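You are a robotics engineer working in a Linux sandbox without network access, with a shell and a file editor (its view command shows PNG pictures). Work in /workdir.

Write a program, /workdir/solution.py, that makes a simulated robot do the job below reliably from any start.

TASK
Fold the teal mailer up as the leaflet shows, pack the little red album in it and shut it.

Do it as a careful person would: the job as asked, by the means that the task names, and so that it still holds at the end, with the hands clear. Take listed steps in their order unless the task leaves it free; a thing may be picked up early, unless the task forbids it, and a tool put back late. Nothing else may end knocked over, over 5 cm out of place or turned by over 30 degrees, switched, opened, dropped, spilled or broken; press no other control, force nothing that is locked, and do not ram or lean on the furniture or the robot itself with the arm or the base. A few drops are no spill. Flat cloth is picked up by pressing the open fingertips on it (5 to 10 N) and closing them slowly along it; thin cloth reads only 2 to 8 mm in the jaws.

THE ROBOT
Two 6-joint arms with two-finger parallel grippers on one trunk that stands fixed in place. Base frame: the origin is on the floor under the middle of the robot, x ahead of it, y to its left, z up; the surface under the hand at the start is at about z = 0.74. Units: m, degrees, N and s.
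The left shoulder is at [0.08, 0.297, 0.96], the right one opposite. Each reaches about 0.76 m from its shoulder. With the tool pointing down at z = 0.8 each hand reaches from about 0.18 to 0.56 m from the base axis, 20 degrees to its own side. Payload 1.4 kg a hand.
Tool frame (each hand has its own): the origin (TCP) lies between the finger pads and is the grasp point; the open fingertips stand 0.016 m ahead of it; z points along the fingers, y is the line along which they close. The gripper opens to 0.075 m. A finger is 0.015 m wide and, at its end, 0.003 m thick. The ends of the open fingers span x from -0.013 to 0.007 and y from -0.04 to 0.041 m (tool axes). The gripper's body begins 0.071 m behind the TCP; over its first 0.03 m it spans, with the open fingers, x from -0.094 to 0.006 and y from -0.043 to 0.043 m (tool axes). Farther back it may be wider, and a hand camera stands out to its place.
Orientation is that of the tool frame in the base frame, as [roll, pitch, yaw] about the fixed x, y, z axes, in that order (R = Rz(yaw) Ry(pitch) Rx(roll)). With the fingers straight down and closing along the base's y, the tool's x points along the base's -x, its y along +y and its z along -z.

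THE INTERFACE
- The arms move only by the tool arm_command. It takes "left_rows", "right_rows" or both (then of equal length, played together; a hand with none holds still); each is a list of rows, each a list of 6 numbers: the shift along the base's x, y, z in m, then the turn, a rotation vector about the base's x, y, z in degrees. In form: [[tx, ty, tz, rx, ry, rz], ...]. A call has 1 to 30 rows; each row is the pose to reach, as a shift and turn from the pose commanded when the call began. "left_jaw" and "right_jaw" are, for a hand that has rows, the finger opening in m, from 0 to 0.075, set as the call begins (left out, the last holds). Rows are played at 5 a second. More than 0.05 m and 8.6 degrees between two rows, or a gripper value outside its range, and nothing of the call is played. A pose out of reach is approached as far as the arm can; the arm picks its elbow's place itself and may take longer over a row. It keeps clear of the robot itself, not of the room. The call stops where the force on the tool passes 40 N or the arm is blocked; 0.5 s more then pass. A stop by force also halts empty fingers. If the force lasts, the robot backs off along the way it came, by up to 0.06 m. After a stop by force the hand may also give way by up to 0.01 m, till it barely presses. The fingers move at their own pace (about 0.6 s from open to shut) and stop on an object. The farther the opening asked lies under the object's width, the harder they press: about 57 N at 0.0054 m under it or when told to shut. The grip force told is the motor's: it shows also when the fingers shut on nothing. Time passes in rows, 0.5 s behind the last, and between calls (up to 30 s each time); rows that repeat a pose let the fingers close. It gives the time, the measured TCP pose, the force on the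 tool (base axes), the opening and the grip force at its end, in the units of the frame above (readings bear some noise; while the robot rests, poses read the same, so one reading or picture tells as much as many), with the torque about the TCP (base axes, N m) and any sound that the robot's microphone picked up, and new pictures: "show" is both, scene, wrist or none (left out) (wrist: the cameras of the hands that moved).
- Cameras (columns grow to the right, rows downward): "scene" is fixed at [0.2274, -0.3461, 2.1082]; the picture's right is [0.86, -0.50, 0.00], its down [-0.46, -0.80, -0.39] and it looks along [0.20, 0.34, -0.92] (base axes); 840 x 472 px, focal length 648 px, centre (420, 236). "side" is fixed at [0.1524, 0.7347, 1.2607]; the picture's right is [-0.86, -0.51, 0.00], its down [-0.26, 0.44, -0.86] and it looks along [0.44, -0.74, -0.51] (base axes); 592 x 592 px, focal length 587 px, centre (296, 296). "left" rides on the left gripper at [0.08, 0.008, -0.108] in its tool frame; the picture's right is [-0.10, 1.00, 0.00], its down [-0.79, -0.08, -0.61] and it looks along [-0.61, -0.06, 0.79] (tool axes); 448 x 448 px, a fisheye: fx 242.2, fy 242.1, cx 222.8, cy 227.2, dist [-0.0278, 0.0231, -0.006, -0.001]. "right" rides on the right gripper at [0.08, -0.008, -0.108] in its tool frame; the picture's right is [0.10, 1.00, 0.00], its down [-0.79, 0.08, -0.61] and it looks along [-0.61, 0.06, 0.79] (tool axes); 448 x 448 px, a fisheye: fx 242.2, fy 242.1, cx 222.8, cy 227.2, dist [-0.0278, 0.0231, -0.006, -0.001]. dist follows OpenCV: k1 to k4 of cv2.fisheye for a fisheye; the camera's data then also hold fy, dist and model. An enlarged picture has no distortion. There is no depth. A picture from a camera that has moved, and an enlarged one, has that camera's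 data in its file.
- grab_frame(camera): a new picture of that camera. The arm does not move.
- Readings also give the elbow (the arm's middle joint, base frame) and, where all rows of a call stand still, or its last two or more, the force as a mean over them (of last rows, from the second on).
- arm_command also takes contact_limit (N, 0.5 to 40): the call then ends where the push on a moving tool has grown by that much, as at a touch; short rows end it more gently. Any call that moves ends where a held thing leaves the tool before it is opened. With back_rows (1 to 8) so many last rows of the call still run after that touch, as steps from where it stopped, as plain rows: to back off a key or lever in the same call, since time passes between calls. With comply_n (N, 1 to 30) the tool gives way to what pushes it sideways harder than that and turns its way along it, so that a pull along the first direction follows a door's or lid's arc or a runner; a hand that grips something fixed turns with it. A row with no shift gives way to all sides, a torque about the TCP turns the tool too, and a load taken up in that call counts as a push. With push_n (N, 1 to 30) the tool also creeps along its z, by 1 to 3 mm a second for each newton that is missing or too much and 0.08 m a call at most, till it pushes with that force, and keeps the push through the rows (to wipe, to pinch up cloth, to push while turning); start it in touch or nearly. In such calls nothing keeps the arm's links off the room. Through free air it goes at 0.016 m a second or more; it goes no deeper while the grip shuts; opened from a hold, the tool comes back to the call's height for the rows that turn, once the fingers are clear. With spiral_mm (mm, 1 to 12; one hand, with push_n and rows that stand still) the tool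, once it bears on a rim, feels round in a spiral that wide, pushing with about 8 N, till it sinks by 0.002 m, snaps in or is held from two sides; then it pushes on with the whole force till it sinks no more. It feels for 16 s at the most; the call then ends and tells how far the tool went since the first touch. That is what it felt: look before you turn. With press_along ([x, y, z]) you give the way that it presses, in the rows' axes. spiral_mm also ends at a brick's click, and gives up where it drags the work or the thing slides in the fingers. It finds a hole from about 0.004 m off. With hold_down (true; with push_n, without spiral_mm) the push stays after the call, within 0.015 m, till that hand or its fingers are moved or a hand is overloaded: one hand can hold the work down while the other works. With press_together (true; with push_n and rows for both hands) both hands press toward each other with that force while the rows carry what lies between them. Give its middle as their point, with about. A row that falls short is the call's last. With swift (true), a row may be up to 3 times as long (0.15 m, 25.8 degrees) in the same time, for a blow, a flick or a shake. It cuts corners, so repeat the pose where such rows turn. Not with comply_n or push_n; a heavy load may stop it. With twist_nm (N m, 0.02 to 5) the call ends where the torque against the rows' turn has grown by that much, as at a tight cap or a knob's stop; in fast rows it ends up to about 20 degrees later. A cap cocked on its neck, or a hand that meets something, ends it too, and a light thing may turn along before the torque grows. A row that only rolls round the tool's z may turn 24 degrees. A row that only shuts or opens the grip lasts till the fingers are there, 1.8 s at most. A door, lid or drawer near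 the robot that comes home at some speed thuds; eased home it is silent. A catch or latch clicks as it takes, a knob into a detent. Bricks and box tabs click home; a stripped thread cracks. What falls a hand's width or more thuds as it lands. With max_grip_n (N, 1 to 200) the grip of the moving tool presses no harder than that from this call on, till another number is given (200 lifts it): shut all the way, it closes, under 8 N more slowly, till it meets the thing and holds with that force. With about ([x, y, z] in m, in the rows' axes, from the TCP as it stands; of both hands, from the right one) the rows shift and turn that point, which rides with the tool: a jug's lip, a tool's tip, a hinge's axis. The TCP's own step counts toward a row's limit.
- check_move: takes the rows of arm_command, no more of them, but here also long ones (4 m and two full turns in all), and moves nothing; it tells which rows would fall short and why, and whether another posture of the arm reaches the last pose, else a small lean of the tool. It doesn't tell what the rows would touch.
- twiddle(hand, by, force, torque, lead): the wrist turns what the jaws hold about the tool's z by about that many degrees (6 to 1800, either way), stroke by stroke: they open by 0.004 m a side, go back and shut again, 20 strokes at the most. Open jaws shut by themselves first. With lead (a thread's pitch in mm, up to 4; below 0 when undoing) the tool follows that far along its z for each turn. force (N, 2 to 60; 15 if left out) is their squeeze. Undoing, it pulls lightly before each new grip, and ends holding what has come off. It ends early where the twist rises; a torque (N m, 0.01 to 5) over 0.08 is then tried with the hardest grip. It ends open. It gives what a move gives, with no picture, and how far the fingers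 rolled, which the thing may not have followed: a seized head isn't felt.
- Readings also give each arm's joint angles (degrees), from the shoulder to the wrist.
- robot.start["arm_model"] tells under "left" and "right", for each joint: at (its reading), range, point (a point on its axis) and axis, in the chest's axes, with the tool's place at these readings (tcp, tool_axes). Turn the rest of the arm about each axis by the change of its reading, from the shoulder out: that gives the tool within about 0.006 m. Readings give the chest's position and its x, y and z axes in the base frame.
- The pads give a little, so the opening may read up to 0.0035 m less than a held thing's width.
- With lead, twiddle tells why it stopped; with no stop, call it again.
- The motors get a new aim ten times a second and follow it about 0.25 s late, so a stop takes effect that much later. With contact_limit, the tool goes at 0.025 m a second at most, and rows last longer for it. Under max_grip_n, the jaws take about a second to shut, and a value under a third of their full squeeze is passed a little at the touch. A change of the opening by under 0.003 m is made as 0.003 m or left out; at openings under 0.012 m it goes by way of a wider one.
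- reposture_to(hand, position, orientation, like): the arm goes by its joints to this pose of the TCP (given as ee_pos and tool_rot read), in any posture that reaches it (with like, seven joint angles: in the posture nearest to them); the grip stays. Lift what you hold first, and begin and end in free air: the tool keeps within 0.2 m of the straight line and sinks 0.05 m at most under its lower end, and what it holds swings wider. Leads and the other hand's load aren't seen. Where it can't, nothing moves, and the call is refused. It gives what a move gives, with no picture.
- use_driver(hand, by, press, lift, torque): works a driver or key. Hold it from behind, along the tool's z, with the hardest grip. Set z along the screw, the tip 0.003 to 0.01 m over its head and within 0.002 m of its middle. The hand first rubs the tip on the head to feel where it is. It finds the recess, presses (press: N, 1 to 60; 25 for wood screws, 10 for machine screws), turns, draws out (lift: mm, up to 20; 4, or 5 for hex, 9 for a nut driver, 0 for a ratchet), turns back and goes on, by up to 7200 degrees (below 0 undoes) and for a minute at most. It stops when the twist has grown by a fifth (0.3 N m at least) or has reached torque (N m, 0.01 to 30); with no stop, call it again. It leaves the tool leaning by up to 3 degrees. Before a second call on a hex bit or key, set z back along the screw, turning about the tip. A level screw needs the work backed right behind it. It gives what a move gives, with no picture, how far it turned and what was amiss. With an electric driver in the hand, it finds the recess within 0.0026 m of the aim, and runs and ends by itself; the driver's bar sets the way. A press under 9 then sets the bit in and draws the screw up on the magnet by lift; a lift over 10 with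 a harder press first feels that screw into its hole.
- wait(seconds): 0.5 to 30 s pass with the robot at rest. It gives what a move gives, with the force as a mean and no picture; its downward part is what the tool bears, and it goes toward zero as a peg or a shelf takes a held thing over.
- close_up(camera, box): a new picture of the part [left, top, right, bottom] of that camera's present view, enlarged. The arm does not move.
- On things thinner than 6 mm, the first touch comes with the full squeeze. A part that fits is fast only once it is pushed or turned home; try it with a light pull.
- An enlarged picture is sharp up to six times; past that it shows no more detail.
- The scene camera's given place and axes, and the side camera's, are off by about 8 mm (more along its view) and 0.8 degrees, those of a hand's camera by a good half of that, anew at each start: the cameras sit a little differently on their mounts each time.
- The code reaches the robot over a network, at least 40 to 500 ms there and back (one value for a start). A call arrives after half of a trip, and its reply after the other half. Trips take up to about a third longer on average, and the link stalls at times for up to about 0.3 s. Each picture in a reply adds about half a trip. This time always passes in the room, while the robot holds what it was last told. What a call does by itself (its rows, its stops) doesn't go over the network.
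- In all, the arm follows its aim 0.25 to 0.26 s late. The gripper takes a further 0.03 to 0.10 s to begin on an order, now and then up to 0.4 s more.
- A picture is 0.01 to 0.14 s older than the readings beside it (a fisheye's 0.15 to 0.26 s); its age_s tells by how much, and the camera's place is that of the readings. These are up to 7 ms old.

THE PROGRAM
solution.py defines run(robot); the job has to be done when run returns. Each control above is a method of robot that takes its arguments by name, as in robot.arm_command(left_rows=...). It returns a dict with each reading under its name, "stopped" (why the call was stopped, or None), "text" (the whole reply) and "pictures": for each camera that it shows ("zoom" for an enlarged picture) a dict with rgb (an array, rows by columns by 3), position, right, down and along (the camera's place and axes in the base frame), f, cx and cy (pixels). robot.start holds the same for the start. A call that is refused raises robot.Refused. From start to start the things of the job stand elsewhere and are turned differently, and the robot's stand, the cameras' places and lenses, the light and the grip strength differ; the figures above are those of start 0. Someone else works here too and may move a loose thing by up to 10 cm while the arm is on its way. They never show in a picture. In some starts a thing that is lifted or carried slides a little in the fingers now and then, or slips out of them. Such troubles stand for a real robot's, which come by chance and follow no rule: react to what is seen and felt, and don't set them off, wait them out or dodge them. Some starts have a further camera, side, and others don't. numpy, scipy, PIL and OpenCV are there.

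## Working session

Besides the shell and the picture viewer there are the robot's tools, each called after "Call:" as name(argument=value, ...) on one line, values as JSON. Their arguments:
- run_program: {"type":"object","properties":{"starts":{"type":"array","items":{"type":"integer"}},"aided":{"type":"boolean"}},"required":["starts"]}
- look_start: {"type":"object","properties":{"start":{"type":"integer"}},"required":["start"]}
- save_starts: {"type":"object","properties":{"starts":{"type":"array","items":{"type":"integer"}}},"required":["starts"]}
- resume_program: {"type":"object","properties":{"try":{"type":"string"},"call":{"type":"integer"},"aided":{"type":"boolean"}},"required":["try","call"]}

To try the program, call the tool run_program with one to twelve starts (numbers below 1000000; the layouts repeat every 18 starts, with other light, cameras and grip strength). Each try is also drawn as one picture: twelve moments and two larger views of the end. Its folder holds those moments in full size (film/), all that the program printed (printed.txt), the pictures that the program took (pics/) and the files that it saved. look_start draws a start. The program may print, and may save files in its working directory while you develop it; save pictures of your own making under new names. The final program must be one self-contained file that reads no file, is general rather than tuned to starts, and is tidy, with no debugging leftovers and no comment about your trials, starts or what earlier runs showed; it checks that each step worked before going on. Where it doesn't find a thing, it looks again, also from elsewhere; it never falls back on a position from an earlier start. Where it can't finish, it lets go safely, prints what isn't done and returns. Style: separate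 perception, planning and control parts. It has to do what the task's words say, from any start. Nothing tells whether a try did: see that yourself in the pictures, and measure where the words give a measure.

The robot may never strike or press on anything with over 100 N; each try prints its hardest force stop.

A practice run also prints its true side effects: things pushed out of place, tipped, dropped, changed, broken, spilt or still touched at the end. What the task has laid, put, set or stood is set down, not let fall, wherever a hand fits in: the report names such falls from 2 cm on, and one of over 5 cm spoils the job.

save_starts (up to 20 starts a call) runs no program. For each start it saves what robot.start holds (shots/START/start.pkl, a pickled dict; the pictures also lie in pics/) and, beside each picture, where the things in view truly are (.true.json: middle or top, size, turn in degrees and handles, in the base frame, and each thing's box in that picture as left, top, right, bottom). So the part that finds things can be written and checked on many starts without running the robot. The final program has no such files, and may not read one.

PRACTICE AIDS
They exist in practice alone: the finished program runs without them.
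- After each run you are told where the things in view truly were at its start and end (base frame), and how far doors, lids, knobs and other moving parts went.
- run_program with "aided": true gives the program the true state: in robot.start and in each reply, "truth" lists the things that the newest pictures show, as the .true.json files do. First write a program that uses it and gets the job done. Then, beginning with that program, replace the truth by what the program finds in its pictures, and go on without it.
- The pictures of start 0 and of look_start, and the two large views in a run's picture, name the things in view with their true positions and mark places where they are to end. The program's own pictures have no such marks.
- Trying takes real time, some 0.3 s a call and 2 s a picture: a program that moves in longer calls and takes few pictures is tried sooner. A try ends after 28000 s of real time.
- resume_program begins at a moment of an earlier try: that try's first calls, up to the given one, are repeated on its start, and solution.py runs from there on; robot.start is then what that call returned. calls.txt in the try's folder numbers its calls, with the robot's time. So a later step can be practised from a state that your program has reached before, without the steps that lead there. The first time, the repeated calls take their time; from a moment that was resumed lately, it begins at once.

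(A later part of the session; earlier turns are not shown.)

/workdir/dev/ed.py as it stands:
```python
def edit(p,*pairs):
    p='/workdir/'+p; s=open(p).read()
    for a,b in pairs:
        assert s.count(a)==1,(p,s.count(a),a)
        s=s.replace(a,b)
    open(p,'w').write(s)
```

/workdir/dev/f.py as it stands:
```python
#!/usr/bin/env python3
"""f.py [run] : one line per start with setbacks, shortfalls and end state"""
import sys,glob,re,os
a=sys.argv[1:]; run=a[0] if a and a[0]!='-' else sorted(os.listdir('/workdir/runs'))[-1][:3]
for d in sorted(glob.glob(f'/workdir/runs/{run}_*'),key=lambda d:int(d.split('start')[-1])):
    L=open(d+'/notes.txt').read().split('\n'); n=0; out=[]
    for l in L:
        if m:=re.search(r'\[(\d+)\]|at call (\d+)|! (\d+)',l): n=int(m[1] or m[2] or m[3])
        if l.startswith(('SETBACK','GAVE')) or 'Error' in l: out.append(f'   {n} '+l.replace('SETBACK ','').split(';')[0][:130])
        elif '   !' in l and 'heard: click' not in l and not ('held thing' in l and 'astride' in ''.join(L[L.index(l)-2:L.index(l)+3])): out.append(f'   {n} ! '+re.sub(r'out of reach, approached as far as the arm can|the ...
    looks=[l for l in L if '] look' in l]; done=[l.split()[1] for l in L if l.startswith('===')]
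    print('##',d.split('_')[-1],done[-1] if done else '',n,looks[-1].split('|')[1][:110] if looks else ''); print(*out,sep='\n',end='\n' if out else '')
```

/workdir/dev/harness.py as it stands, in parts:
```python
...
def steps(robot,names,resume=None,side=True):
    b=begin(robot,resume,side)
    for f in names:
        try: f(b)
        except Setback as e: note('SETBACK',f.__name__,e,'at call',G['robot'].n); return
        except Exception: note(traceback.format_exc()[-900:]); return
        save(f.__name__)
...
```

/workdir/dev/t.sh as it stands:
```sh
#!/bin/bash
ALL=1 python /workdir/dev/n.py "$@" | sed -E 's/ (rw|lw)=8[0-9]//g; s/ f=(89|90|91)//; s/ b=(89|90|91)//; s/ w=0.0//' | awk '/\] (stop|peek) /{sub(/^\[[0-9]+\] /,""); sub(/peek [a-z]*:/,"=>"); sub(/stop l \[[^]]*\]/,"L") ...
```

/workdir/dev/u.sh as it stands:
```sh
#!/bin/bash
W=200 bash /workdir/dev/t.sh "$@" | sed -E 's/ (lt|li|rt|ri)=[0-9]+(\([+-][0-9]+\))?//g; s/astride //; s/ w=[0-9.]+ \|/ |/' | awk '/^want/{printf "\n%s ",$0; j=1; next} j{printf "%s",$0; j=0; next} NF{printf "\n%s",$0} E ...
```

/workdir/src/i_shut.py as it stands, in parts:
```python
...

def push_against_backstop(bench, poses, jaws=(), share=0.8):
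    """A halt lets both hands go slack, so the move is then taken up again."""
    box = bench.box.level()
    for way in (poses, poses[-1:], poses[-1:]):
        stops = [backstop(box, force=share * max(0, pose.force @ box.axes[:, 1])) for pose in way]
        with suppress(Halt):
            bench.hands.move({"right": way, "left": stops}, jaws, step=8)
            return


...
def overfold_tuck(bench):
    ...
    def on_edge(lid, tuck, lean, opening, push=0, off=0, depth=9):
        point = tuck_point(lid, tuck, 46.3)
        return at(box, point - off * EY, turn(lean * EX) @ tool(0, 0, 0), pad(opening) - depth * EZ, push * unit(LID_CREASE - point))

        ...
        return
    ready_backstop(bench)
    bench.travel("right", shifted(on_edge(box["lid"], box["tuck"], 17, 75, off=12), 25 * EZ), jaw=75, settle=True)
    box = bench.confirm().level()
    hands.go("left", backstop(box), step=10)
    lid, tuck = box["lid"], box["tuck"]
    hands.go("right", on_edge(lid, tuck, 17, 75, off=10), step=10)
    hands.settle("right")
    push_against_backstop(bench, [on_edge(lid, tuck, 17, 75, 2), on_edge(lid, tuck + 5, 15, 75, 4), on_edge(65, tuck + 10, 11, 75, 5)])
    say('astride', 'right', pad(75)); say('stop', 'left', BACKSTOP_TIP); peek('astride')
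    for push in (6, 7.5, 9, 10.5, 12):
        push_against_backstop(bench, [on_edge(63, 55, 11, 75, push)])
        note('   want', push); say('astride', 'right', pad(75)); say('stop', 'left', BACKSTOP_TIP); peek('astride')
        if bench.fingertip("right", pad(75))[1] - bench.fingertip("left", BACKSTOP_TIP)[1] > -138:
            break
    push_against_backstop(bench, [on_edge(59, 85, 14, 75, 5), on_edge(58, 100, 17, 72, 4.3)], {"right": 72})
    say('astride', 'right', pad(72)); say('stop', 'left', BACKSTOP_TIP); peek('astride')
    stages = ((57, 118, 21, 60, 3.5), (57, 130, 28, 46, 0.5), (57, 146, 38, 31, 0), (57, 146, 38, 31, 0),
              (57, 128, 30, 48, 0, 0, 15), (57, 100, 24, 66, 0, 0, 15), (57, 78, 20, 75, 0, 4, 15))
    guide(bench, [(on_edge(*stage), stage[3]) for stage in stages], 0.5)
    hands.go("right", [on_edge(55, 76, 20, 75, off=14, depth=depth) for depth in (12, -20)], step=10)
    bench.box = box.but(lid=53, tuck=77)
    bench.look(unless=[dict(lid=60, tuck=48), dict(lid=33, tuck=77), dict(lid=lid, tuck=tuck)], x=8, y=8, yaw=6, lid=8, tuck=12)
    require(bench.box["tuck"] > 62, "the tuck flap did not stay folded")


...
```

```bash
cd /workdir; bash dev/u.sh
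```

```text
## start7
[536] [425 22] -49 n580 b3 | t=-3 l=52
[539] wedge r [-2 -84 25] e=[-2 -9 -1] F=[0 -5 3] | L e=[-1 -5 -4] F=[-1 6 1] w=27.3 | => t=56 l=86 b=92 f=92
[545] [422 22] -49 n582 b2 | t=28 l=78(-4)
=== bend_tuck 545
[551] [422 21] -49 n572 b1 | t=27 l=74(-4)(-3)
[556] r [-1 -88 83] e=[-1 0 -2] F=[0 -7 0] | L e=[-1 -2 -5] F=[1 4 0] w=27.3 | => tilt=2 t=44 l=65
want 6 [558] r [-1 -85 75] e=[-1 -3 -2] F=[0 -9 1] | L e=[-1 -3 -5] F=[1 8 0] w=27.3 | => t=55 l=65
want 7.5 [560] r [-1 -83 74] e=[-1 0 -2] F=[1 -9 1] | L e=[-1 -3 -5] F=[1 8 1] w=27.3 | => t=60 l=64
want 9 [562] r [-4 -47 80] e=[-4 32 8] F=[0 -7 0] | L e=[-2 -10 0] F=[1 7 1] w=27.3 | => t=120 l=46
[564] r [-2 -38 73] e=[-3 13 11] F=[-1 -1 0] | L e=[-1 -10 1] F=[2 5 0] w=27.3 | => t=124 l=45
want [-0. 16. 2.] [566] r [0 -32 64] e=[0 5 2] F=[0 0 -1] | L e=[-1 -10 1] F=[1 4 -1] w=27.0 | => t=123 l=43
want [-0. 5. 3.] [568] r [0 -29 66] e=[0 5 4] F=[0 2 0] | L e=[0 -7 1] F=[1 1 -1] w=27.0 | => t=128 l=39
want [-1. 0. 5.] [570] r [-1 -19 72] e=[-1 4 8] F=[-1 2 0] | L e=[0 -6 1] F=[1 1 0] w=27.0 | => t=130 l=35
! 572 ['stopped in row 3 (right hand): the held thing left the tool; the commanded pose is now the measured one']
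want [-2. -3. -0.] [573] r [-1 -18 67] e=[-2 6 5] F=[0 -2 2] | L e=[0 -2 -2] F=[0 0 -2] w=27.0 | => t=138 l=35
want [-1. 2. 2.] [575] r [-1 -24 59] e=[-3 9 7] F=[-1 -1 2] | L e=[0 -2 -2] F=[1 0 -1] w=27.0 | => t=84 l=34
want [-0. -2. -2.] [577] r [0 -52 58] e=[-3 6 4] F=[0 1 -1] | L e=[0 -1 -2] F=[0 -1 0] w=27.0 | => t=77 l=34
want [1. -6. -3.] [579] r [1 -75 67] e=[-2 2 2] F=[-1 0 -1] | L e=[0 -1 -1] F=[0 -1 -2] w=27.0 | => t=77 l=34
[585] [393 -2] -48 n568 b2 | t=77(+6) l=34
=== overfold_tuck 585
[596] [393 -2] -49 n563 b2 | t=75(+5) l=34
[599] flap r [0 -39 90] e=[0 4 3] F=[0 -4 1] | L e=[1 -3 2] F=[1 3 -1] w=27.3 | => t=119 l=48
want [1. 7. 4.] [601] r [1 -38 85] e=[1 5 4] F=[-1 -1 4] | L e=[1 -2 2] F=[2 2 -1] w=27.0 | => t=123 l=51
want [1. 4. 2.] [603] r [2 -43 77] e=[2 6 5] F=[1 -2 3] | L e=[1 -2 2] F=[1 2 -1] w=27.0 | => t=120 l=58
want [1. 1. 1.] [605] r [2 -48 69] e=[3 7 6] F=[1 -2 3] | L e=[1 -2 2] F=[2 2 -1] w=27.0 | => t=117 l=64
want [1. 1. 1.] [607] r [1 -50 63] e=[3 7 7] F=[1 -2 3] | L e=[1 -2 3] F=[2 4 -1] w=27.0 | => t=114 l=69
want [1. 1. 1.] [609] r [1 -52 58] e=[3 8 8] F=[0 -2 4] | L e=[1 -2 3] F=[2 4 -1] w=27.0 | => t=112 l=73
want [1. 0. -0.] [611] r [1 -53 55] e=[4 8 7] F=[1 -2 4] | L e=[1 -2 3] F=[3 2 -1] w=27.3 | => t=112 l=75
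[613] open r [1 -71 61] e=[-1 4 1] F=[0 -2 0] | => t=101 l=73
[619] [392 -4] -48 n522 b1 | t=101(+9) l=73(-5)
=== enter_tuck 619
[627] [391 -5] -48 n471 b12 | t=101(+9) l=73(-5)
[628] press r [0 -40 50] e=[0 -4 -5] F=[0 0 9] | => t=88 l=92
[636] [390 -3] -48 n400 b11 | t=88 l=92(-5)
=== press_lid 636
```

```bash
cd /workdir; python - <<'E'
import sys; sys.path.insert(0,'/workdir/dev')
from ed import edit
edit('src/i_shut.py',
('[on_edge(lid, tuck, 17, 75, 2), on_edge(lid, tuck + 5, 15, 75, 4), on_edge(65, tuck + 10, 11, 75, 5)]','[on_edge(lid, tuck, 17, 75, 2), on_edge(70, tuck + 12, 16, 75, 5)]'),
('for push in (6, 7.5, 9, 10.5, 12):\n        push_against_backstop(bench, [on_edge(63, 55, 11, 75, push)])','for push in (6.5, 7.5, 8.5, 9.5, 10.5, 12):\n        push_against_backstop(bench, [on_edge(70, 55, 18, 75, push)])'),
('[on_edge(59, 85, 14, 75, 5), on_edge(58, 100, 17, 72, 4.3)], {"right": 72})','[on_edge(60, 100, 18, 72, 4.3)], {"right": 72})'),
('stages = ((57, 118, 21, 60, 3.5), (57, 130, 28, 46, 0.5), (57, 146, 38, 31, 0), (57, 146, 38, 31, 0),','stages = ((58, 118, 23, 60, 3.5), (57, 130, 29, 46, 1), (57, 146, 38, 31, 0.5), (57, 146, 38, 31, 0.5),'),
('share=0.8','share=0.65'))
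E
cat > solution.py <<'E'
import sys; sys.path.insert(0,'/workdir/dev')
from harness import *
def run(robot): steps(robot,[overfold_tuck,enter_tuck,press_lid],resume=('106_start7',545))
E
```

```text
(no output)
```

Call:
resume_program(try="106_start7", call=545, aided=true)

```text
start 7: the program ran to its end; ended at 962 s after 88 calls; force stops 0; side effects: none; picture: runs/107_start7/film.png
truly, at the start (base frame, m): teal mailer middle [0.348, 0.14, 0.741], turned -110.0 degrees; little red album middle [0.427, -0.145, 0.751], turned -20.0 degrees; teal mailer inside top [0.352, 0.139, 0.743], turned -110.0 degrees; teal mailer left front ear middle [0.309, 0.278, 0.741], turned to -0.0 degrees (shut 90.0, open 0.0); teal mailer left outer wall middle [0.39, 0.253, 0.741], turned to -0.0 degrees (shut 90.0, open 0.0); teal mailer front wall middle [0.268, 0.17, 0.741], turned to 0.0 degrees (shut 90.0, open 0.0); teal mailer left wall top middle [0.4, 0.281, 0.741], turned to 0.0 degrees (shut 90.0, open 0.0); teal mailer left inner wall middle [0.41, 0.309, 0.741], turned to 0.0 degrees (shut 90.0, open 0.0); teal mailer left back ear middle [0.467, 0.22, 0.741], turned to 0.0 degrees (shut 90.0, open 0.0); teal mailer back wall middle [0.429, 0.111, 0.741], turned to -0.0 degrees (shut 90.0, open 0.0); teal mailer right front ear middle [0.23, 0.06, 0.741], turned to -0.0 degrees (shut 90.0, open 0.0); teal mailer right outer wall middle [0.307, 0.028, 0.741], turned to -0.0 degrees (shut 90.0, open 0.0); teal mailer left lid wing middle [0.544, 0.177, 0.741], turned to 0.0 degrees (shut 90.0, open 0.0); teal mailer right wall top middle [0.297, 0.0, 0.741], turned to 0.0 degrees (shut 90.0, open 0.0); teal mailer right back ear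 middle [0.388, 0.003, 0.741], turned to 0.0 degrees (shut 90.0, open 0.0); teal mailer lid middle [0.508, 0.082, 0.741], turned to -0.0 degrees (shut 90.0, open 0.0)
truly, at the end (base frame, m): teal mailer middle [0.396, 0.001, 0.741], turned -48.0 degrees; teal mailer inside top [0.399, 0.003, 0.743], turned -48.0 degrees; teal mailer left wall top middle [0.336, 0.068, 0.795], turned to 83.3 degrees (shut 90.0, open 0.0); teal mailer left outer wall middle [0.334, 0.071, 0.768], turned to 89.5 degrees (shut 90.0, open 0.0); teal mailer left inner wall middle [0.339, 0.065, 0.769], turned to 95.8 degrees (shut 90.0, open 0.0); teal mailer left lid wing middle [0.341, 0.062, 0.773], turned to 88.8 degrees (shut 90.0, open 0.0); teal mailer right front ear middle [0.431, -0.089, 0.767], turned to 89.5 degrees (shut 90.0, open 0.0); teal mailer front wall middle [0.352, -0.039, 0.768], turned to 89.6 degrees (shut 90.0, open 0.0); teal mailer tuck flap middle [0.354, -0.037, 0.767], turned to 88.1 degrees (shut 90.0, open 0.0); teal mailer right wall top middle [0.456, -0.067, 0.794], turned to 90.9 degrees (shut 90.0, open 0.0); teal mailer right outer wall middle [0.458, -0.069, 0.768], turned to 89.5 degrees (shut 90.0, open 0.0); teal mailer right lid wing middle [0.451, -0.061, 0.773], turned to 88.8 degrees (shut 90.0, open 0.0); teal mailer right inner wall middle [0.454, -0.064, 0.768], turned to 88.4 degrees (shut 90.0, open 0.0); teal mailer back wall middle [0.44, 0.04, 0.768], turned to 90.9 degrees (shut 90.0, open 0.0); teal mailer lid middle [0.397, 0.001, 0.792], turned to 91.4 degrees (shut 90.0, open 0.0)
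truly, parts that move: teal mailer left front ear turns from 90 (shut) to 0 (open) degrees: -0 at the start, -0 to 89.5 on the way, 89.5 at the end; teal mailer left outer wall turns from 90 (shut) to 0 (open) degrees: -0 at the start, -0 to 89.5 on the way, 89.5 at the end; teal mailer front wall turns from 90 (shut) to 0 (open) degrees: 0 at the start, 0 to 91.6 on the way, 89.6 at the end; teal mailer left wall top turns from 90 (shut) to 0 (open) degrees: 0 at the start, 0 to 83.4 on the way, 83.3 at the end; teal mailer left inner wall turns from 90 (shut) to 0 (open) degrees: 0 at the start, 0 to 95.8 on the way, 95.8 at the end; teal mailer left back ear turns from 90 (shut) to 0 (open) degrees: 0 at the start, 0 to 89.5 on the way, 89.5 at the end; teal mailer back wall turns from 90 (shut) to 0 (open) degrees: -0 at the start, -0 to 91.5 on the way, 90.9 at the end; teal mailer right front ear turns from 90 (shut) to 0 (open) degrees: -0 at the start, -0 to 89.5 on the way, 89.5 at the end
```

```bash
cd /workdir; bash dev/u.sh | sed 's/ w=2[0-9.]*//' | head -22; python dev/f.py
```

```text
## start7
[552] [422 21] -49 n580 b1 | t=27 l=74(-4)
[556] r [-1 -89 69] e=[-1 1 0] F=[0 -7 1] | L e=[0 -1 -6] F=[0 5 -1] | => tilt=4 t=43 l=73
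want 6.5 [558] r [-1 -81 60] e=[-1 2 1] F=[0 -5 1] | L e=[0 -1 -6] F=[0 7 -1] | => tilt=4 t=59 l=72
want 7.5 [560] r [-1 -73 60] e=[-1 9 3] F=[0 -6 1] | L e=[0 -1 -5] F=[2 7 0] | => tilt=3 t=74 l=68
[562] r [-1 -39 65] e=[-1 13 7] F=[1 -6 1] | L e=[0 -2 -3] F=[0 3 0] | => t=121 l=55
want [-0. 6. -1.] [564] r [0 -35 59] e=[0 3 -1] F=[0 1 -1] | L e=[0 -3 -2] F=[1 5 0] | => t=121 l=54
want [0. 5. 3.] [566] r [0 -26 66] e=[0 3 2] F=[-1 2 0] | L e=[-1 -4 -1] F=[0 0 0] | => t=132 l=49
want [-0. 5. 8.] [568] r [0 -11 75] e=[0 6 8] F=[0 2 1] | L e=[0 -3 0] F=[2 3 -1] | => t=147 l=43
want [-0. 6. 8.] [570] r [0 -10 75] e=[-1 10 12] F=[1 -1 3] | L e=[0 -3 0] F=[2 3 0] | => t=146 l=43
want [-0. 8. 9.] [572] r [0 -18 66] e=[-1 17 17] F=[0 -3 3] | L e=[0 -2 1] F=[0 2 0] | => t=112 l=38
want [-1. 3. 0.] [574] r [-1 -46 59] e=[-2 16 13] F=[-1 2 0] | L e=[0 -2 1] F=[1 1 -1] | => t=82 l=39
want [-1. -5. -6.] [576] r [-1 -75 62] e=[-2 9 7] F=[-1 1 -1] | L e=[0 -2 1] F=[1 2 -1] | => t=82 l=40
[582] [399 -2] -47 n563 b2 | t=77 l=40(+4)
=== overfold_tuck 582
[590] [406 2] -49 n608 b1 | t=75 l=39(+4)
[594] flap r [0 -38 92] e=[0 5 4] F=[-1 -5 0] | L e=[2 -1 3] F=[0 2 0] | => t=118 l=49
want [1. 4. 3.] [596] r [2 -40 85] e=[1 3 3] F=[1 -1 4] | L e=[3 0 2] F=[-1 1 1] | => t=119 l=53
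want [1. 3. 3.] [598] r [1 -43 78] e=[1 5 5] F=[0 -2 4] | L e=[3 0 2] F=[-1 0 1] | => t=118 l=59
want [1. 1. 2.] [600] r [1 -46 70] e=[2 6 6] F=[1 -1 3] | L e=[3 0 2] F=[0 2 2] | => t=116 l=64
want [0. 1. 1.] [602] r [1 -48 62] e=[2 6 6] F=[0 -2 4] | L e=[3 0 2] F=[0 2 1] | => t=114 l=70
## start7 press_lid 633  dxy=[-1  1] dyaw=-0 tilt=0 b=91 t=88 l=91 f=90 lw=89(-3) lt=83(+7) li=96(-6) rw=89
```

```bash
cd /workdir; wc -l src/*.py dev/*.py; cat solution.py; ls
```

```text
    77 src/a_math.py
   146 src/b_mailer.py
   113 src/c_arm.py
   331 src/d_see.py
   152 src/e_plan.py
   180 src/f_control.py
   224 src/g_job.py
   323 src/h_fold.py
   310 src/i_shut.py
    61 src/j_run.py
    66 dev/dry.py
     6 dev/ed.py
    12 dev/f.py
    97 dev/harness.py
    18 dev/mont.py
    20 dev/n.py
    14 dev/probe2.py
    18 dev/probe_fit.py
    12 dev/t1.py
    12 dev/t2.py
     8 dev/t3.py
    41 dev/t4.py
    10 dev/t5.py
  2251 total
import sys; sys.path.insert(0,'/workdir/dev')
from harness import *
def run(robot): steps(robot,[overfold_tuck,enter_tuck,press_lid],resume=('106_start7',545))
dev
pics
runs
shots
solution.py
src
start0
```

```bash
cd /workdir; cat src/i_shut.py; cat src/j_run.py
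```

```text
from h_fold import *

ALBUM_PICKING = vec(500, -130, TABLE + ALBUM_SIZE[2])
WING_GRIPS = {hand: Pinch(f"{hand} wing", SIDE[hand] * 110, 192.3, -90 - 42 * SIDE[hand], SIDE[hand]) for hand in HANDS}
TUCK_GRIP = Pinch("tuck", 50, 256.7, -112, 1)
LID_CREASE = vec(0, 59, 54.8)
BACKSTOP_TIP = pad(27)


def set_mailer_aside(bench):
    goal = placed(bench.box, 390, 90, -89)
    if bench.grips or norm(bench.box.origin - goal.origin) > 25 or abs(bench.box["yaw"] - goal["yaw"]) > 8:
        hold_left_wall(bench)
        bench.carry(bench.toward(goal), pressing(2))
        bench.let_go("left", 30)
        bench.lift_off("left", 60)
        bench.rest("left")
        bench.look(x=8, y=8, yaw=4)


def album_grasp(album, box, height):
    """Jaws across the album's width, with the wrist on the side where it has more room."""
    def pose(heading, z):
        R = tool(12, heading + 180, heading)
        return Pose(vec(*album.centre[:2], TABLE + z) - R @ TIP, R)

    def room(heading):
        low = pose(heading, 7)
        return min(freedom("right", low, 75), cKDTree(box.cloud()).query(hand_points(low, 75))[0].min())

    return pose(max((album.yaw + 90, album.yaw - 90), key=room), height)


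def pick_album(bench):
    hands, hand = bench.hands, "right"
    bench.find_album([hand])
    for _ in range(4):
        slide_album(bench, ALBUM_PICKING)
        bench.travel(hand, album_grasp(bench.album, bench.box, 70), jaw=75, settle=True)
        album = bench.find_album([hand])
        above = album_grasp(album, bench.box, 35)
        if norm(above.p - hands[hand].aim.p) < 40 and norm(turn_of(above.R @ hands[hand].aim.R.T)) < 15:
            hands.go(hand, above)
            hands.settle(hand)
            hands.go(hand, album_grasp(album, bench.box, 7), step=10)
            hands.grip({hand: 0}, max_grip_n=30)
            say('album', hand)
            require(holds_album(bench), "the album was missed")
            return
    raise Setback("the album did not lie still")


def holds_album(bench):
    return bench.hands["right"].jaw == 0 and abs(bench.hands["right"].opening - ALBUM_SIZE[0]) < 5


def place_album(bench):
    """The hand leans back from the upright lid, so the album is set down by its front edge first."""
    hands, hand = bench.hands, "right"
    x, y, height = bench.fingertip(hand)

    def holding(x, y, up, force=ZERO):
        return at(bench.box.level(), (x, y, height + up), turn(12 * EX) @ tool(12, 180, 0), force=force)

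    hands.go(hand, [shifted(hands[hand].aim, 14 * EZ), holding(x, y, 18)], swing=8)
    bench.confirm()
    hands.go(hand, [holding(205, 55, 18), holding(165, 5, 74), holding(5, 5, 74), holding(5, 5, 22)], step=25, hold=0)
    hands.go(hand, [holding(5, 5, 8), holding(5, 5, 8, -3 * EZ)], step=8)
    say('down', hand)
    require(holds_album(bench), "the album slipped out of the fingers")
    hands.go(hand, holding(5, 5, 7), 66, hold=3, max_grip_n=200)
    hands.go(hand, drawn_back(hands[hand].aim, 80), hold=0)


def album_is_packed(bench):
    """Look into the mailer from above."""
    bench.travel("right", at(bench.box.level(), (40, -20, 130), turn(12 * EX) @ tool(12, 180, 0)), jaw=66)
    box = bench.look(x=10, y=10, yaw=6)
    album = find_album([bench.eyes.wrist("right")], TABLE + CARD)
    note('   album in box', album and (box.own(album.centre).round(), wrap(album.yaw - box["yaw"] - 90, 180)))
    return album is not None and (np.abs(box.own(album.centre)[:2]) < (35, 25)).all()


def pack_album(bench):
    """Carry the album over; if that fails with it still in the fingers, it is put back."""
    hands = bench.hands
    if bench.album is None and album_is_packed(bench):
        return
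    pick_album(bench)
    grasp, bench.album = hands["right"].aim, None
    try:
        place_album(bench)
    except Setback:
        if holds_album(bench):
            pose = hands["right"].aim._replace(force=ZERO)
            height = (TABLE + 100 - pose.p[2]) * EZ if norm(pose.p - grasp.p) > 40 else ZERO
            hands.go("right", [shifted(pose, height), shifted(grasp, (pose.p[2] - grasp.p[2]) * EZ + height), grasp], step=15)
        raise
    require(album_is_packed(bench), "the album is not in the mailer")


def winged(box, angle, **angles):
    return box.but({"left wing": angle, "right wing": angle}, **angles)


def fold_wings(bench):
    """Take both wings, turn them in, and lower the lid until they stand between the side walls."""
    hands = bench.hands
    for hand in HANDS:
        bench.travel(hand, drawn_back(WING_GRIPS[hand].pose(bench.box), 70), jaw=50)
    bench.confirm()
    hands.move({hand: WING_GRIPS[hand].pose(bench.box) for hand in HANDS}, step=15)
    hands.settle(*HANDS)
    bench.close_on(WING_GRIPS)
    bench.look()
    grips()
    bench.carry(bench.toward(winged(placed(bench.box, 462, 0, -90, back=89, lid=0), 0)), step=12)
    box = bench.look(x=8, y=8, yaw=4).level()
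    grips()
    bench.carry([winged(box, wing, lid=lid) for wing, lid in ((20, 0), (40, 3), (60, 7), (80, 11), (90, 16))], swing=7)
    peek('twisted')
    bench.carry([winged(box, wing, lid=lid) for wing, lid in ((94, 23), (96, 31), (96, 38))], swing=4)
    peek('swung')
    bench.carry([winged(bench.box, 92)])
    bench.look(lid=6, z=3, pitch=4)
    grips()


def lower_lid(bench):
    """Change over to the tuck flap, and bend the lid down so that it stays half shut."""
    hands = bench.hands
    bench.release("right", 36)
    bench.look(lid=6, z=3, pitch=4, roll=3, yaw=4)
    bench.travel("right", drawn_back(TUCK_GRIP.pose(bench.box), 45), jaw=50, settle=True)
    bench.look()
    hands.go("right", TUCK_GRIP.pose(bench.box), step=12)
    bench.close_on({"right": TUCK_GRIP})
    hands.go("right", TUCK_GRIP.pose(bench.box, -2.5 * EZ))
    bench.release("left", 36, 55)
    bench.travel("left", at(bench.box.level(), (-170, 30, 110), tool(42, -5, -165)))
    box = bench.look(x=8, y=8, yaw=4, lid=6, pitch=4).level()
    grips()
    with suppress(Halt):
        bench.carry([box.but(lid=lid, tuck=tuck) for lid, tuck in ((46, -3), (58, -15), (70, -15), (82, -20))], pressing(2.5), step=12, hold=15)
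    peek('lid down')
    bench.carry([box.but(lid=62, tuck=-10)] + [placed(box, 462 - 42 * t, 25 * t, -90 + 42 * t, lid=52, tuck=-5) for t in (0.1, 0.4, 0.7, 1)], pressing(1))
    bench.release("right", 40, 50)
    bench.box = bench.box.but(lid=47, tuck=0)
    bench.look(x=10, y=10, yaw=6, lid=8, tuck=6)


def along(angle):
    """Direction of the lid, or of the tuck flap, turned forward from upright by the angle."""
    return vec(0, -sin(angle), cos(angle))


def tuck_point(lid, tuck, distance):
    return LID_CREASE + 114.4 * along(lid) + distance * along(lid + tuck)


def backstop(box, y=63, force=0):
    """One left fingertip behind the back wall, the other over its upper edge."""
    return at(box, (0, y, 46), tool(58, -55, -158), BACKSTOP_TIP, (0, -force, -0.2 * force))


def ready_backstop(bench):
    box = bench.box.level()
    if norm(bench.hands["left"].aim.p - backstop(box).p) > 25:
        bench.travel("left", shifted(backstop(box, 78), 8 * EZ), jaw=27, settle=True)
    return box


def push_against_backstop(bench, poses, jaws=(), share=0.65):
    """A halt lets both hands go slack, so the move is then taken up again."""
    box = bench.box.level()
    for way in (poses, poses[-1:], poses[-1:]):
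        stops = [backstop(box, force=share * max(0, pose.force @ box.axes[:, 1])) for pose in way]
        with suppress(Halt):
            bench.hands.move({"right": way, "left": stops}, jaws, step=8)
            return


def guide(bench, stages, gain=0.7):
    """Take the right hand through poses and openings, allowing at each for its error and the mailer's give at the one before."""
    box, correction = bench.box.level(), ZERO
    for pose, opening in stages:
        push_against_backstop(bench, [shifted(pose, correction)], {"right": opening})
        error = (bench.hands["right"].pose.p - pose.p) @ box.axes - (bench.fingertip("left", BACKSTOP_TIP)[1] - 63) * EY
        correction = np.clip(correction - gain * box.axes @ error, -20, 20)
        note('   want', error.round()); say('astride', 'right', pad(opening)); say('stop', 'left', BACKSTOP_TIP); peek('astride')


def on_lid(box, lid, push=0, off=0):
    inward = along(lid + 90)
    return at(box, LID_CREASE + 95 * along(lid) - (off + CARD / 2) * inward, turn(10 * EX) @ tool(0, 0, 0), force=push * inward)


def tuck_is_in(box):
    return box["lid"] > 66 and tuck_point(box["lid"], box["tuck"], 46.3)[1] > -60


def bend_tuck(bench):
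    """Bend the tuck flap down over the front wall with the fingers' sloping edges."""
    hands, edge = bench.hands, vec(-20, 0, 0)

    def wedge(lid, tuck, slope, along_lid=0, across=0, off=0):
        point = tuck_point(lid, tuck, 46.3)
        force = along_lid * unit(LID_CREASE - point) + across * along(lid + tuck + 90)
        return at(bench.box.level(), point + off * along(90 - slope), tool(37 - slope, 90, -90), edge, force)

    lid, tuck = bench.box["lid"], bench.box["tuck"]
    if tuck > 66 or tuck > 20 and lid > 62:
        return
    ready_backstop(bench)
    bench.travel("right", wedge(lid, tuck, 40, off=22), jaw=20, settle=True)
    lid = bench.confirm()["lid"]
    hands.go("left", backstop(bench.box.level()), step=10)
    hands["right"].contact = edge
    lowering = [(lid, tuck, 42), (lid + 5, tuck, 45, 2, 1), (max(lid + 5, 70), tuck, 48, 2.5, 2), (87, tuck, 48, 3.5, 3)]
    bending = [stage for stage in ((87, 20, 46, 4, 4.5), (86, 45, 35, 3, 5), (84, 62, 22, 2, 5.5), (83, 70, 15, 2, 6)) if stage[1] > tuck]
    push_against_backstop(bench, [wedge(*stage) for stage in lowering])
    push_against_backstop(bench, [wedge(*stage) for stage in bending])
    say('wedge', 'right', edge); say('stop', 'left', BACKSTOP_TIP); peek('wedge')
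    push_against_backstop(bench, [wedge(84, 62, 20), wedge(84, 40, 25, off=15), wedge(74, 28, 30, off=25)])
    hands["right"].contact = TIP
    bench.box = bench.box.but(lid=72, tuck=30)
    bench.look(unless=[dict(lid=73, tuck=0), dict(lid=60, tuck=45)], x=8, y=8, yaw=6, lid=10, tuck=12)
    require(bench.box["tuck"] > 20, "the tuck flap's crease did not give")


def overfold_tuck(bench):
    """Push the tuck flap's edge round with a finger pad, then squeeze the fold between the jaws."""
    hands, box = bench.hands, bench.box.level()

    def on_edge(lid, tuck, lean, opening, push=0, off=0, depth=9):
        point = tuck_point(lid, tuck, 46.3)
        return at(box, point - off * EY, turn(lean * EX) @ tool(0, 0, 0), pad(opening) - depth * EZ, push * unit(LID_CREASE - point))

    if box["tuck"] > 68:
        return
    ready_backstop(bench)
    bench.travel("right", shifted(on_edge(box["lid"], box["tuck"], 17, 75, off=12), 25 * EZ), jaw=75, settle=True)
    box = bench.confirm().level()
    hands.go("left", backstop(box), step=10)
    lid, tuck = box["lid"], box["tuck"]
    hands.go("right", on_edge(lid, tuck, 17, 75, off=10), step=10)
    hands.settle("right")
    push_against_backstop(bench, [on_edge(lid, tuck, 17, 75, 2), on_edge(70, tuck + 12, 16, 75, 5)])
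    say('astride', 'right', pad(75)); say('stop', 'left', BACKSTOP_TIP); peek('astride')
    for push in (6.5, 7.5, 8.5, 9.5, 10.5, 12):
        push_against_backstop(bench, [on_edge(70, 55, 18, 75, push)])
        note('   want', push); say('astride', 'right', pad(75)); say('stop', 'left', BACKSTOP_TIP); peek('astride')
        if bench.fingertip("right", pad(75))[1] - bench.fingertip("left", BACKSTOP_TIP)[1] > -138:
            break
    push_against_backstop(bench, [on_edge(60, 100, 18, 72, 4.3)], {"right": 72})
    say('astride', 'right', pad(72)); say('stop', 'left', BACKSTOP_TIP); peek('astride')
    stages = ((58, 118, 23, 60, 3.5), (57, 130, 29, 46, 1), (57, 146, 38, 31, 0.5), (57, 146, 38, 31, 0.5),
              (57, 128, 30, 48, 0, 0, 15), (57, 100, 24, 66, 0, 0, 15), (57, 78, 20, 75, 0, 4, 15))
    guide(bench, [(on_edge(*stage), stage[3]) for stage in stages], 0.5)
    hands.go("right", [on_edge(55, 76, 20, 75, off=14, depth=depth) for depth in (12, -20)], step=10)
    bench.box = box.but(lid=53, tuck=77)
    bench.look(unless=[dict(lid=60, tuck=48), dict(lid=33, tuck=77), dict(lid=lid, tuck=tuck)], x=8, y=8, yaw=6, lid=8, tuck=12)
    require(bench.box["tuck"] > 62, "the tuck flap did not stay folded")


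def enter_tuck(bench):
    """With one fingertip on the tuck flap and one on the lid, guide the flap in behind the front wall."""
    hands, box, lean = bench.hands, bench.box.level(), 26

    def on_flap(lid, tuck, opening, push=0, down=0, off=0, reach=33):
        inward = along(lid + tuck + 90)
        point = tuck_point(lid, tuck, reach) - (off + CARD / 2) * inward
        return at(box, point, turn(lean * EX) @ tool(0, 0, 0), pad(opening), push * inward + down * along(lid + 90))

    def on_both(lid, tuck, opening, *forces):
        return on_flap(lid, tuck, opening, *forces, reach=opening * sin(lean + 90 - lid) / sin(tuck) - 2)

    if tuck_is_in(box):
        return
    ready_backstop(bench)
    bench.travel("right", shifted(on_flap(box["lid"], box["tuck"], 56, off=16), 20 * EZ), jaw=56, settle=True)
    box = bench.confirm().level()
    lid, tuck = box["lid"], box["tuck"]
    hands.move({"left": backstop(box), "right": on_flap(lid, tuck, 56, off=14)}, step=10)
    hands.settle("right")
    push_against_backstop(bench, [on_flap(lid, tuck, 46)], {"right": 46})
    push_against_backstop(bench, [on_flap(55, 95, 46, 2.3), on_flap(55, 112, 46, 3.2)])
    say('flap', 'right', pad(46)); say('stop', 'left', BACKSTOP_TIP); peek('astride')
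    guide(bench, [(on_both(lid, tuck, 38, 2.2, 1.8), 38) for lid, tuck in ((58, 115), (63, 115), (68, 114), (73, 112), (77, 110), (78, 109))])
    back = bench.fingertip("right", pad(-38))
    push_against_backstop(bench, [at(box, back, turn(12 * EX) @ tool(0, 0, 0), pad(-58))], {"right": 58})
    say('open', 'right', pad(58)); peek('open')
    hands.go("right", shifted(hands["right"].aim, 30 * EZ), step=12)
    bench.box = box.but(lid=73, tuck=100)
    bench.look(unless=[dict(lid=68, tuck=70), dict(lid=55, tuck=77)], x=8, y=8, yaw=6, lid=6, tuck=10)
    require(tuck_is_in(bench.box), "the tuck flap did not go in behind the front wall")


def press_lid(bench):
    hands, box = bench.hands, bench.box.level()
    bench.withdraw("left")
    bench.travel("right", on_lid(box, box["lid"], off=20), jaw=0, settle=True)
    box = bench.confirm().level()
    hands.go("right", [on_lid(box, box["lid"]), on_lid(box, max(80, box["lid"]), 3), on_lid(box, 90, 5), on_lid(box, 90, 7)], step=8, hold=10)
    say('press', 'right'); peek('press')
    bench.lift_off("right", 60)
    bench.box = box.but(lid=90, tuck=90)
    bench.rest(*HANDS)
    bench.look(unless=[dict(lid=73, tuck=100), dict(lid=68, tuck=70), dict(lid=80, tuck=50)], x=8, y=8, yaw=4, lid=6, tuck=6)
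    require(bench.box["lid"] > 82 and bench.box["tuck"] > 80, "the lid did not stay shut")
from i_shut import *

STAGES = [
    ("measure the arms", calibrate),
    ("lay the blank out", lay_out, take_front_wall),
    ("crease the back wall", hold_front_wall, crease_back_wall),
    ("fold the front wall", hold_front_wall, fold_front_wall),
    ("fold the back wall", hold_front_wall, fold_back_wall),
    ("fold the left side", hold_front_wall, fold_left_ears, fold_left_wall),
    ("change hands", hold_left_wall),
    ("fold the right side", hold_left_wall, fold_right_ears, fold_right_wall),
    ("pack the album", set_mailer_aside, pack_album),
    ("fold the lid's wings in", fold_wings, lower_lid),
    ("tuck the lid in", bend_tuck, overfold_tuck, enter_tuck, press_lid),
]
ATTEMPTS = 4


def recover(bench, before, holders):
    """Take the hands away, but for one that held the mailer before and still does, and see how things stand."""
    for hand in HANDS:
        if hand not in holders or hand not in bench.grips or bench.hands[hand].opening < 1.2:
            bench.withdraw(hand)
    if before is None:
        return
    expected = bench.box
    if bench.grips:
        bench.carry([before.level()], pressing(2))
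    bench.box = bench.box.level().but({name: expected[name] for name in HINGES})
    loose = [name for name in HINGES if name not in bench.locked]
    bench.look(unless=[{name: before[name] for name in loose}], x=20, y=20, yaw=10, **dict.fromkeys(loose, 10))


def carry_out(bench, steps):
    before, holders = bench.box, set(bench.grips)
    for attempt in range(ATTEMPTS):
        try:
            if attempt:
                recover(bench, before, holders)
                mark('recover')
            for step in steps:
                step(bench)
                mark(step.__name__)
            return
        except Setback as setback:
            note('SETBACK', step.__name__, setback)
            if attempt == ATTEMPTS - 1:
                raise


def run(robot):
    bench = Bench(robot)
    for index, (_, *steps) in enumerate(STAGES):
        try:
            carry_out(bench, steps)
        except Setback as setback:
            print(f"Not done, because {setback}:", "; ".join(goal for goal, *_ in STAGES[index:]))
            break
    for hand in HANDS:
        with suppress(Setback):
            bench.withdraw(hand)
```

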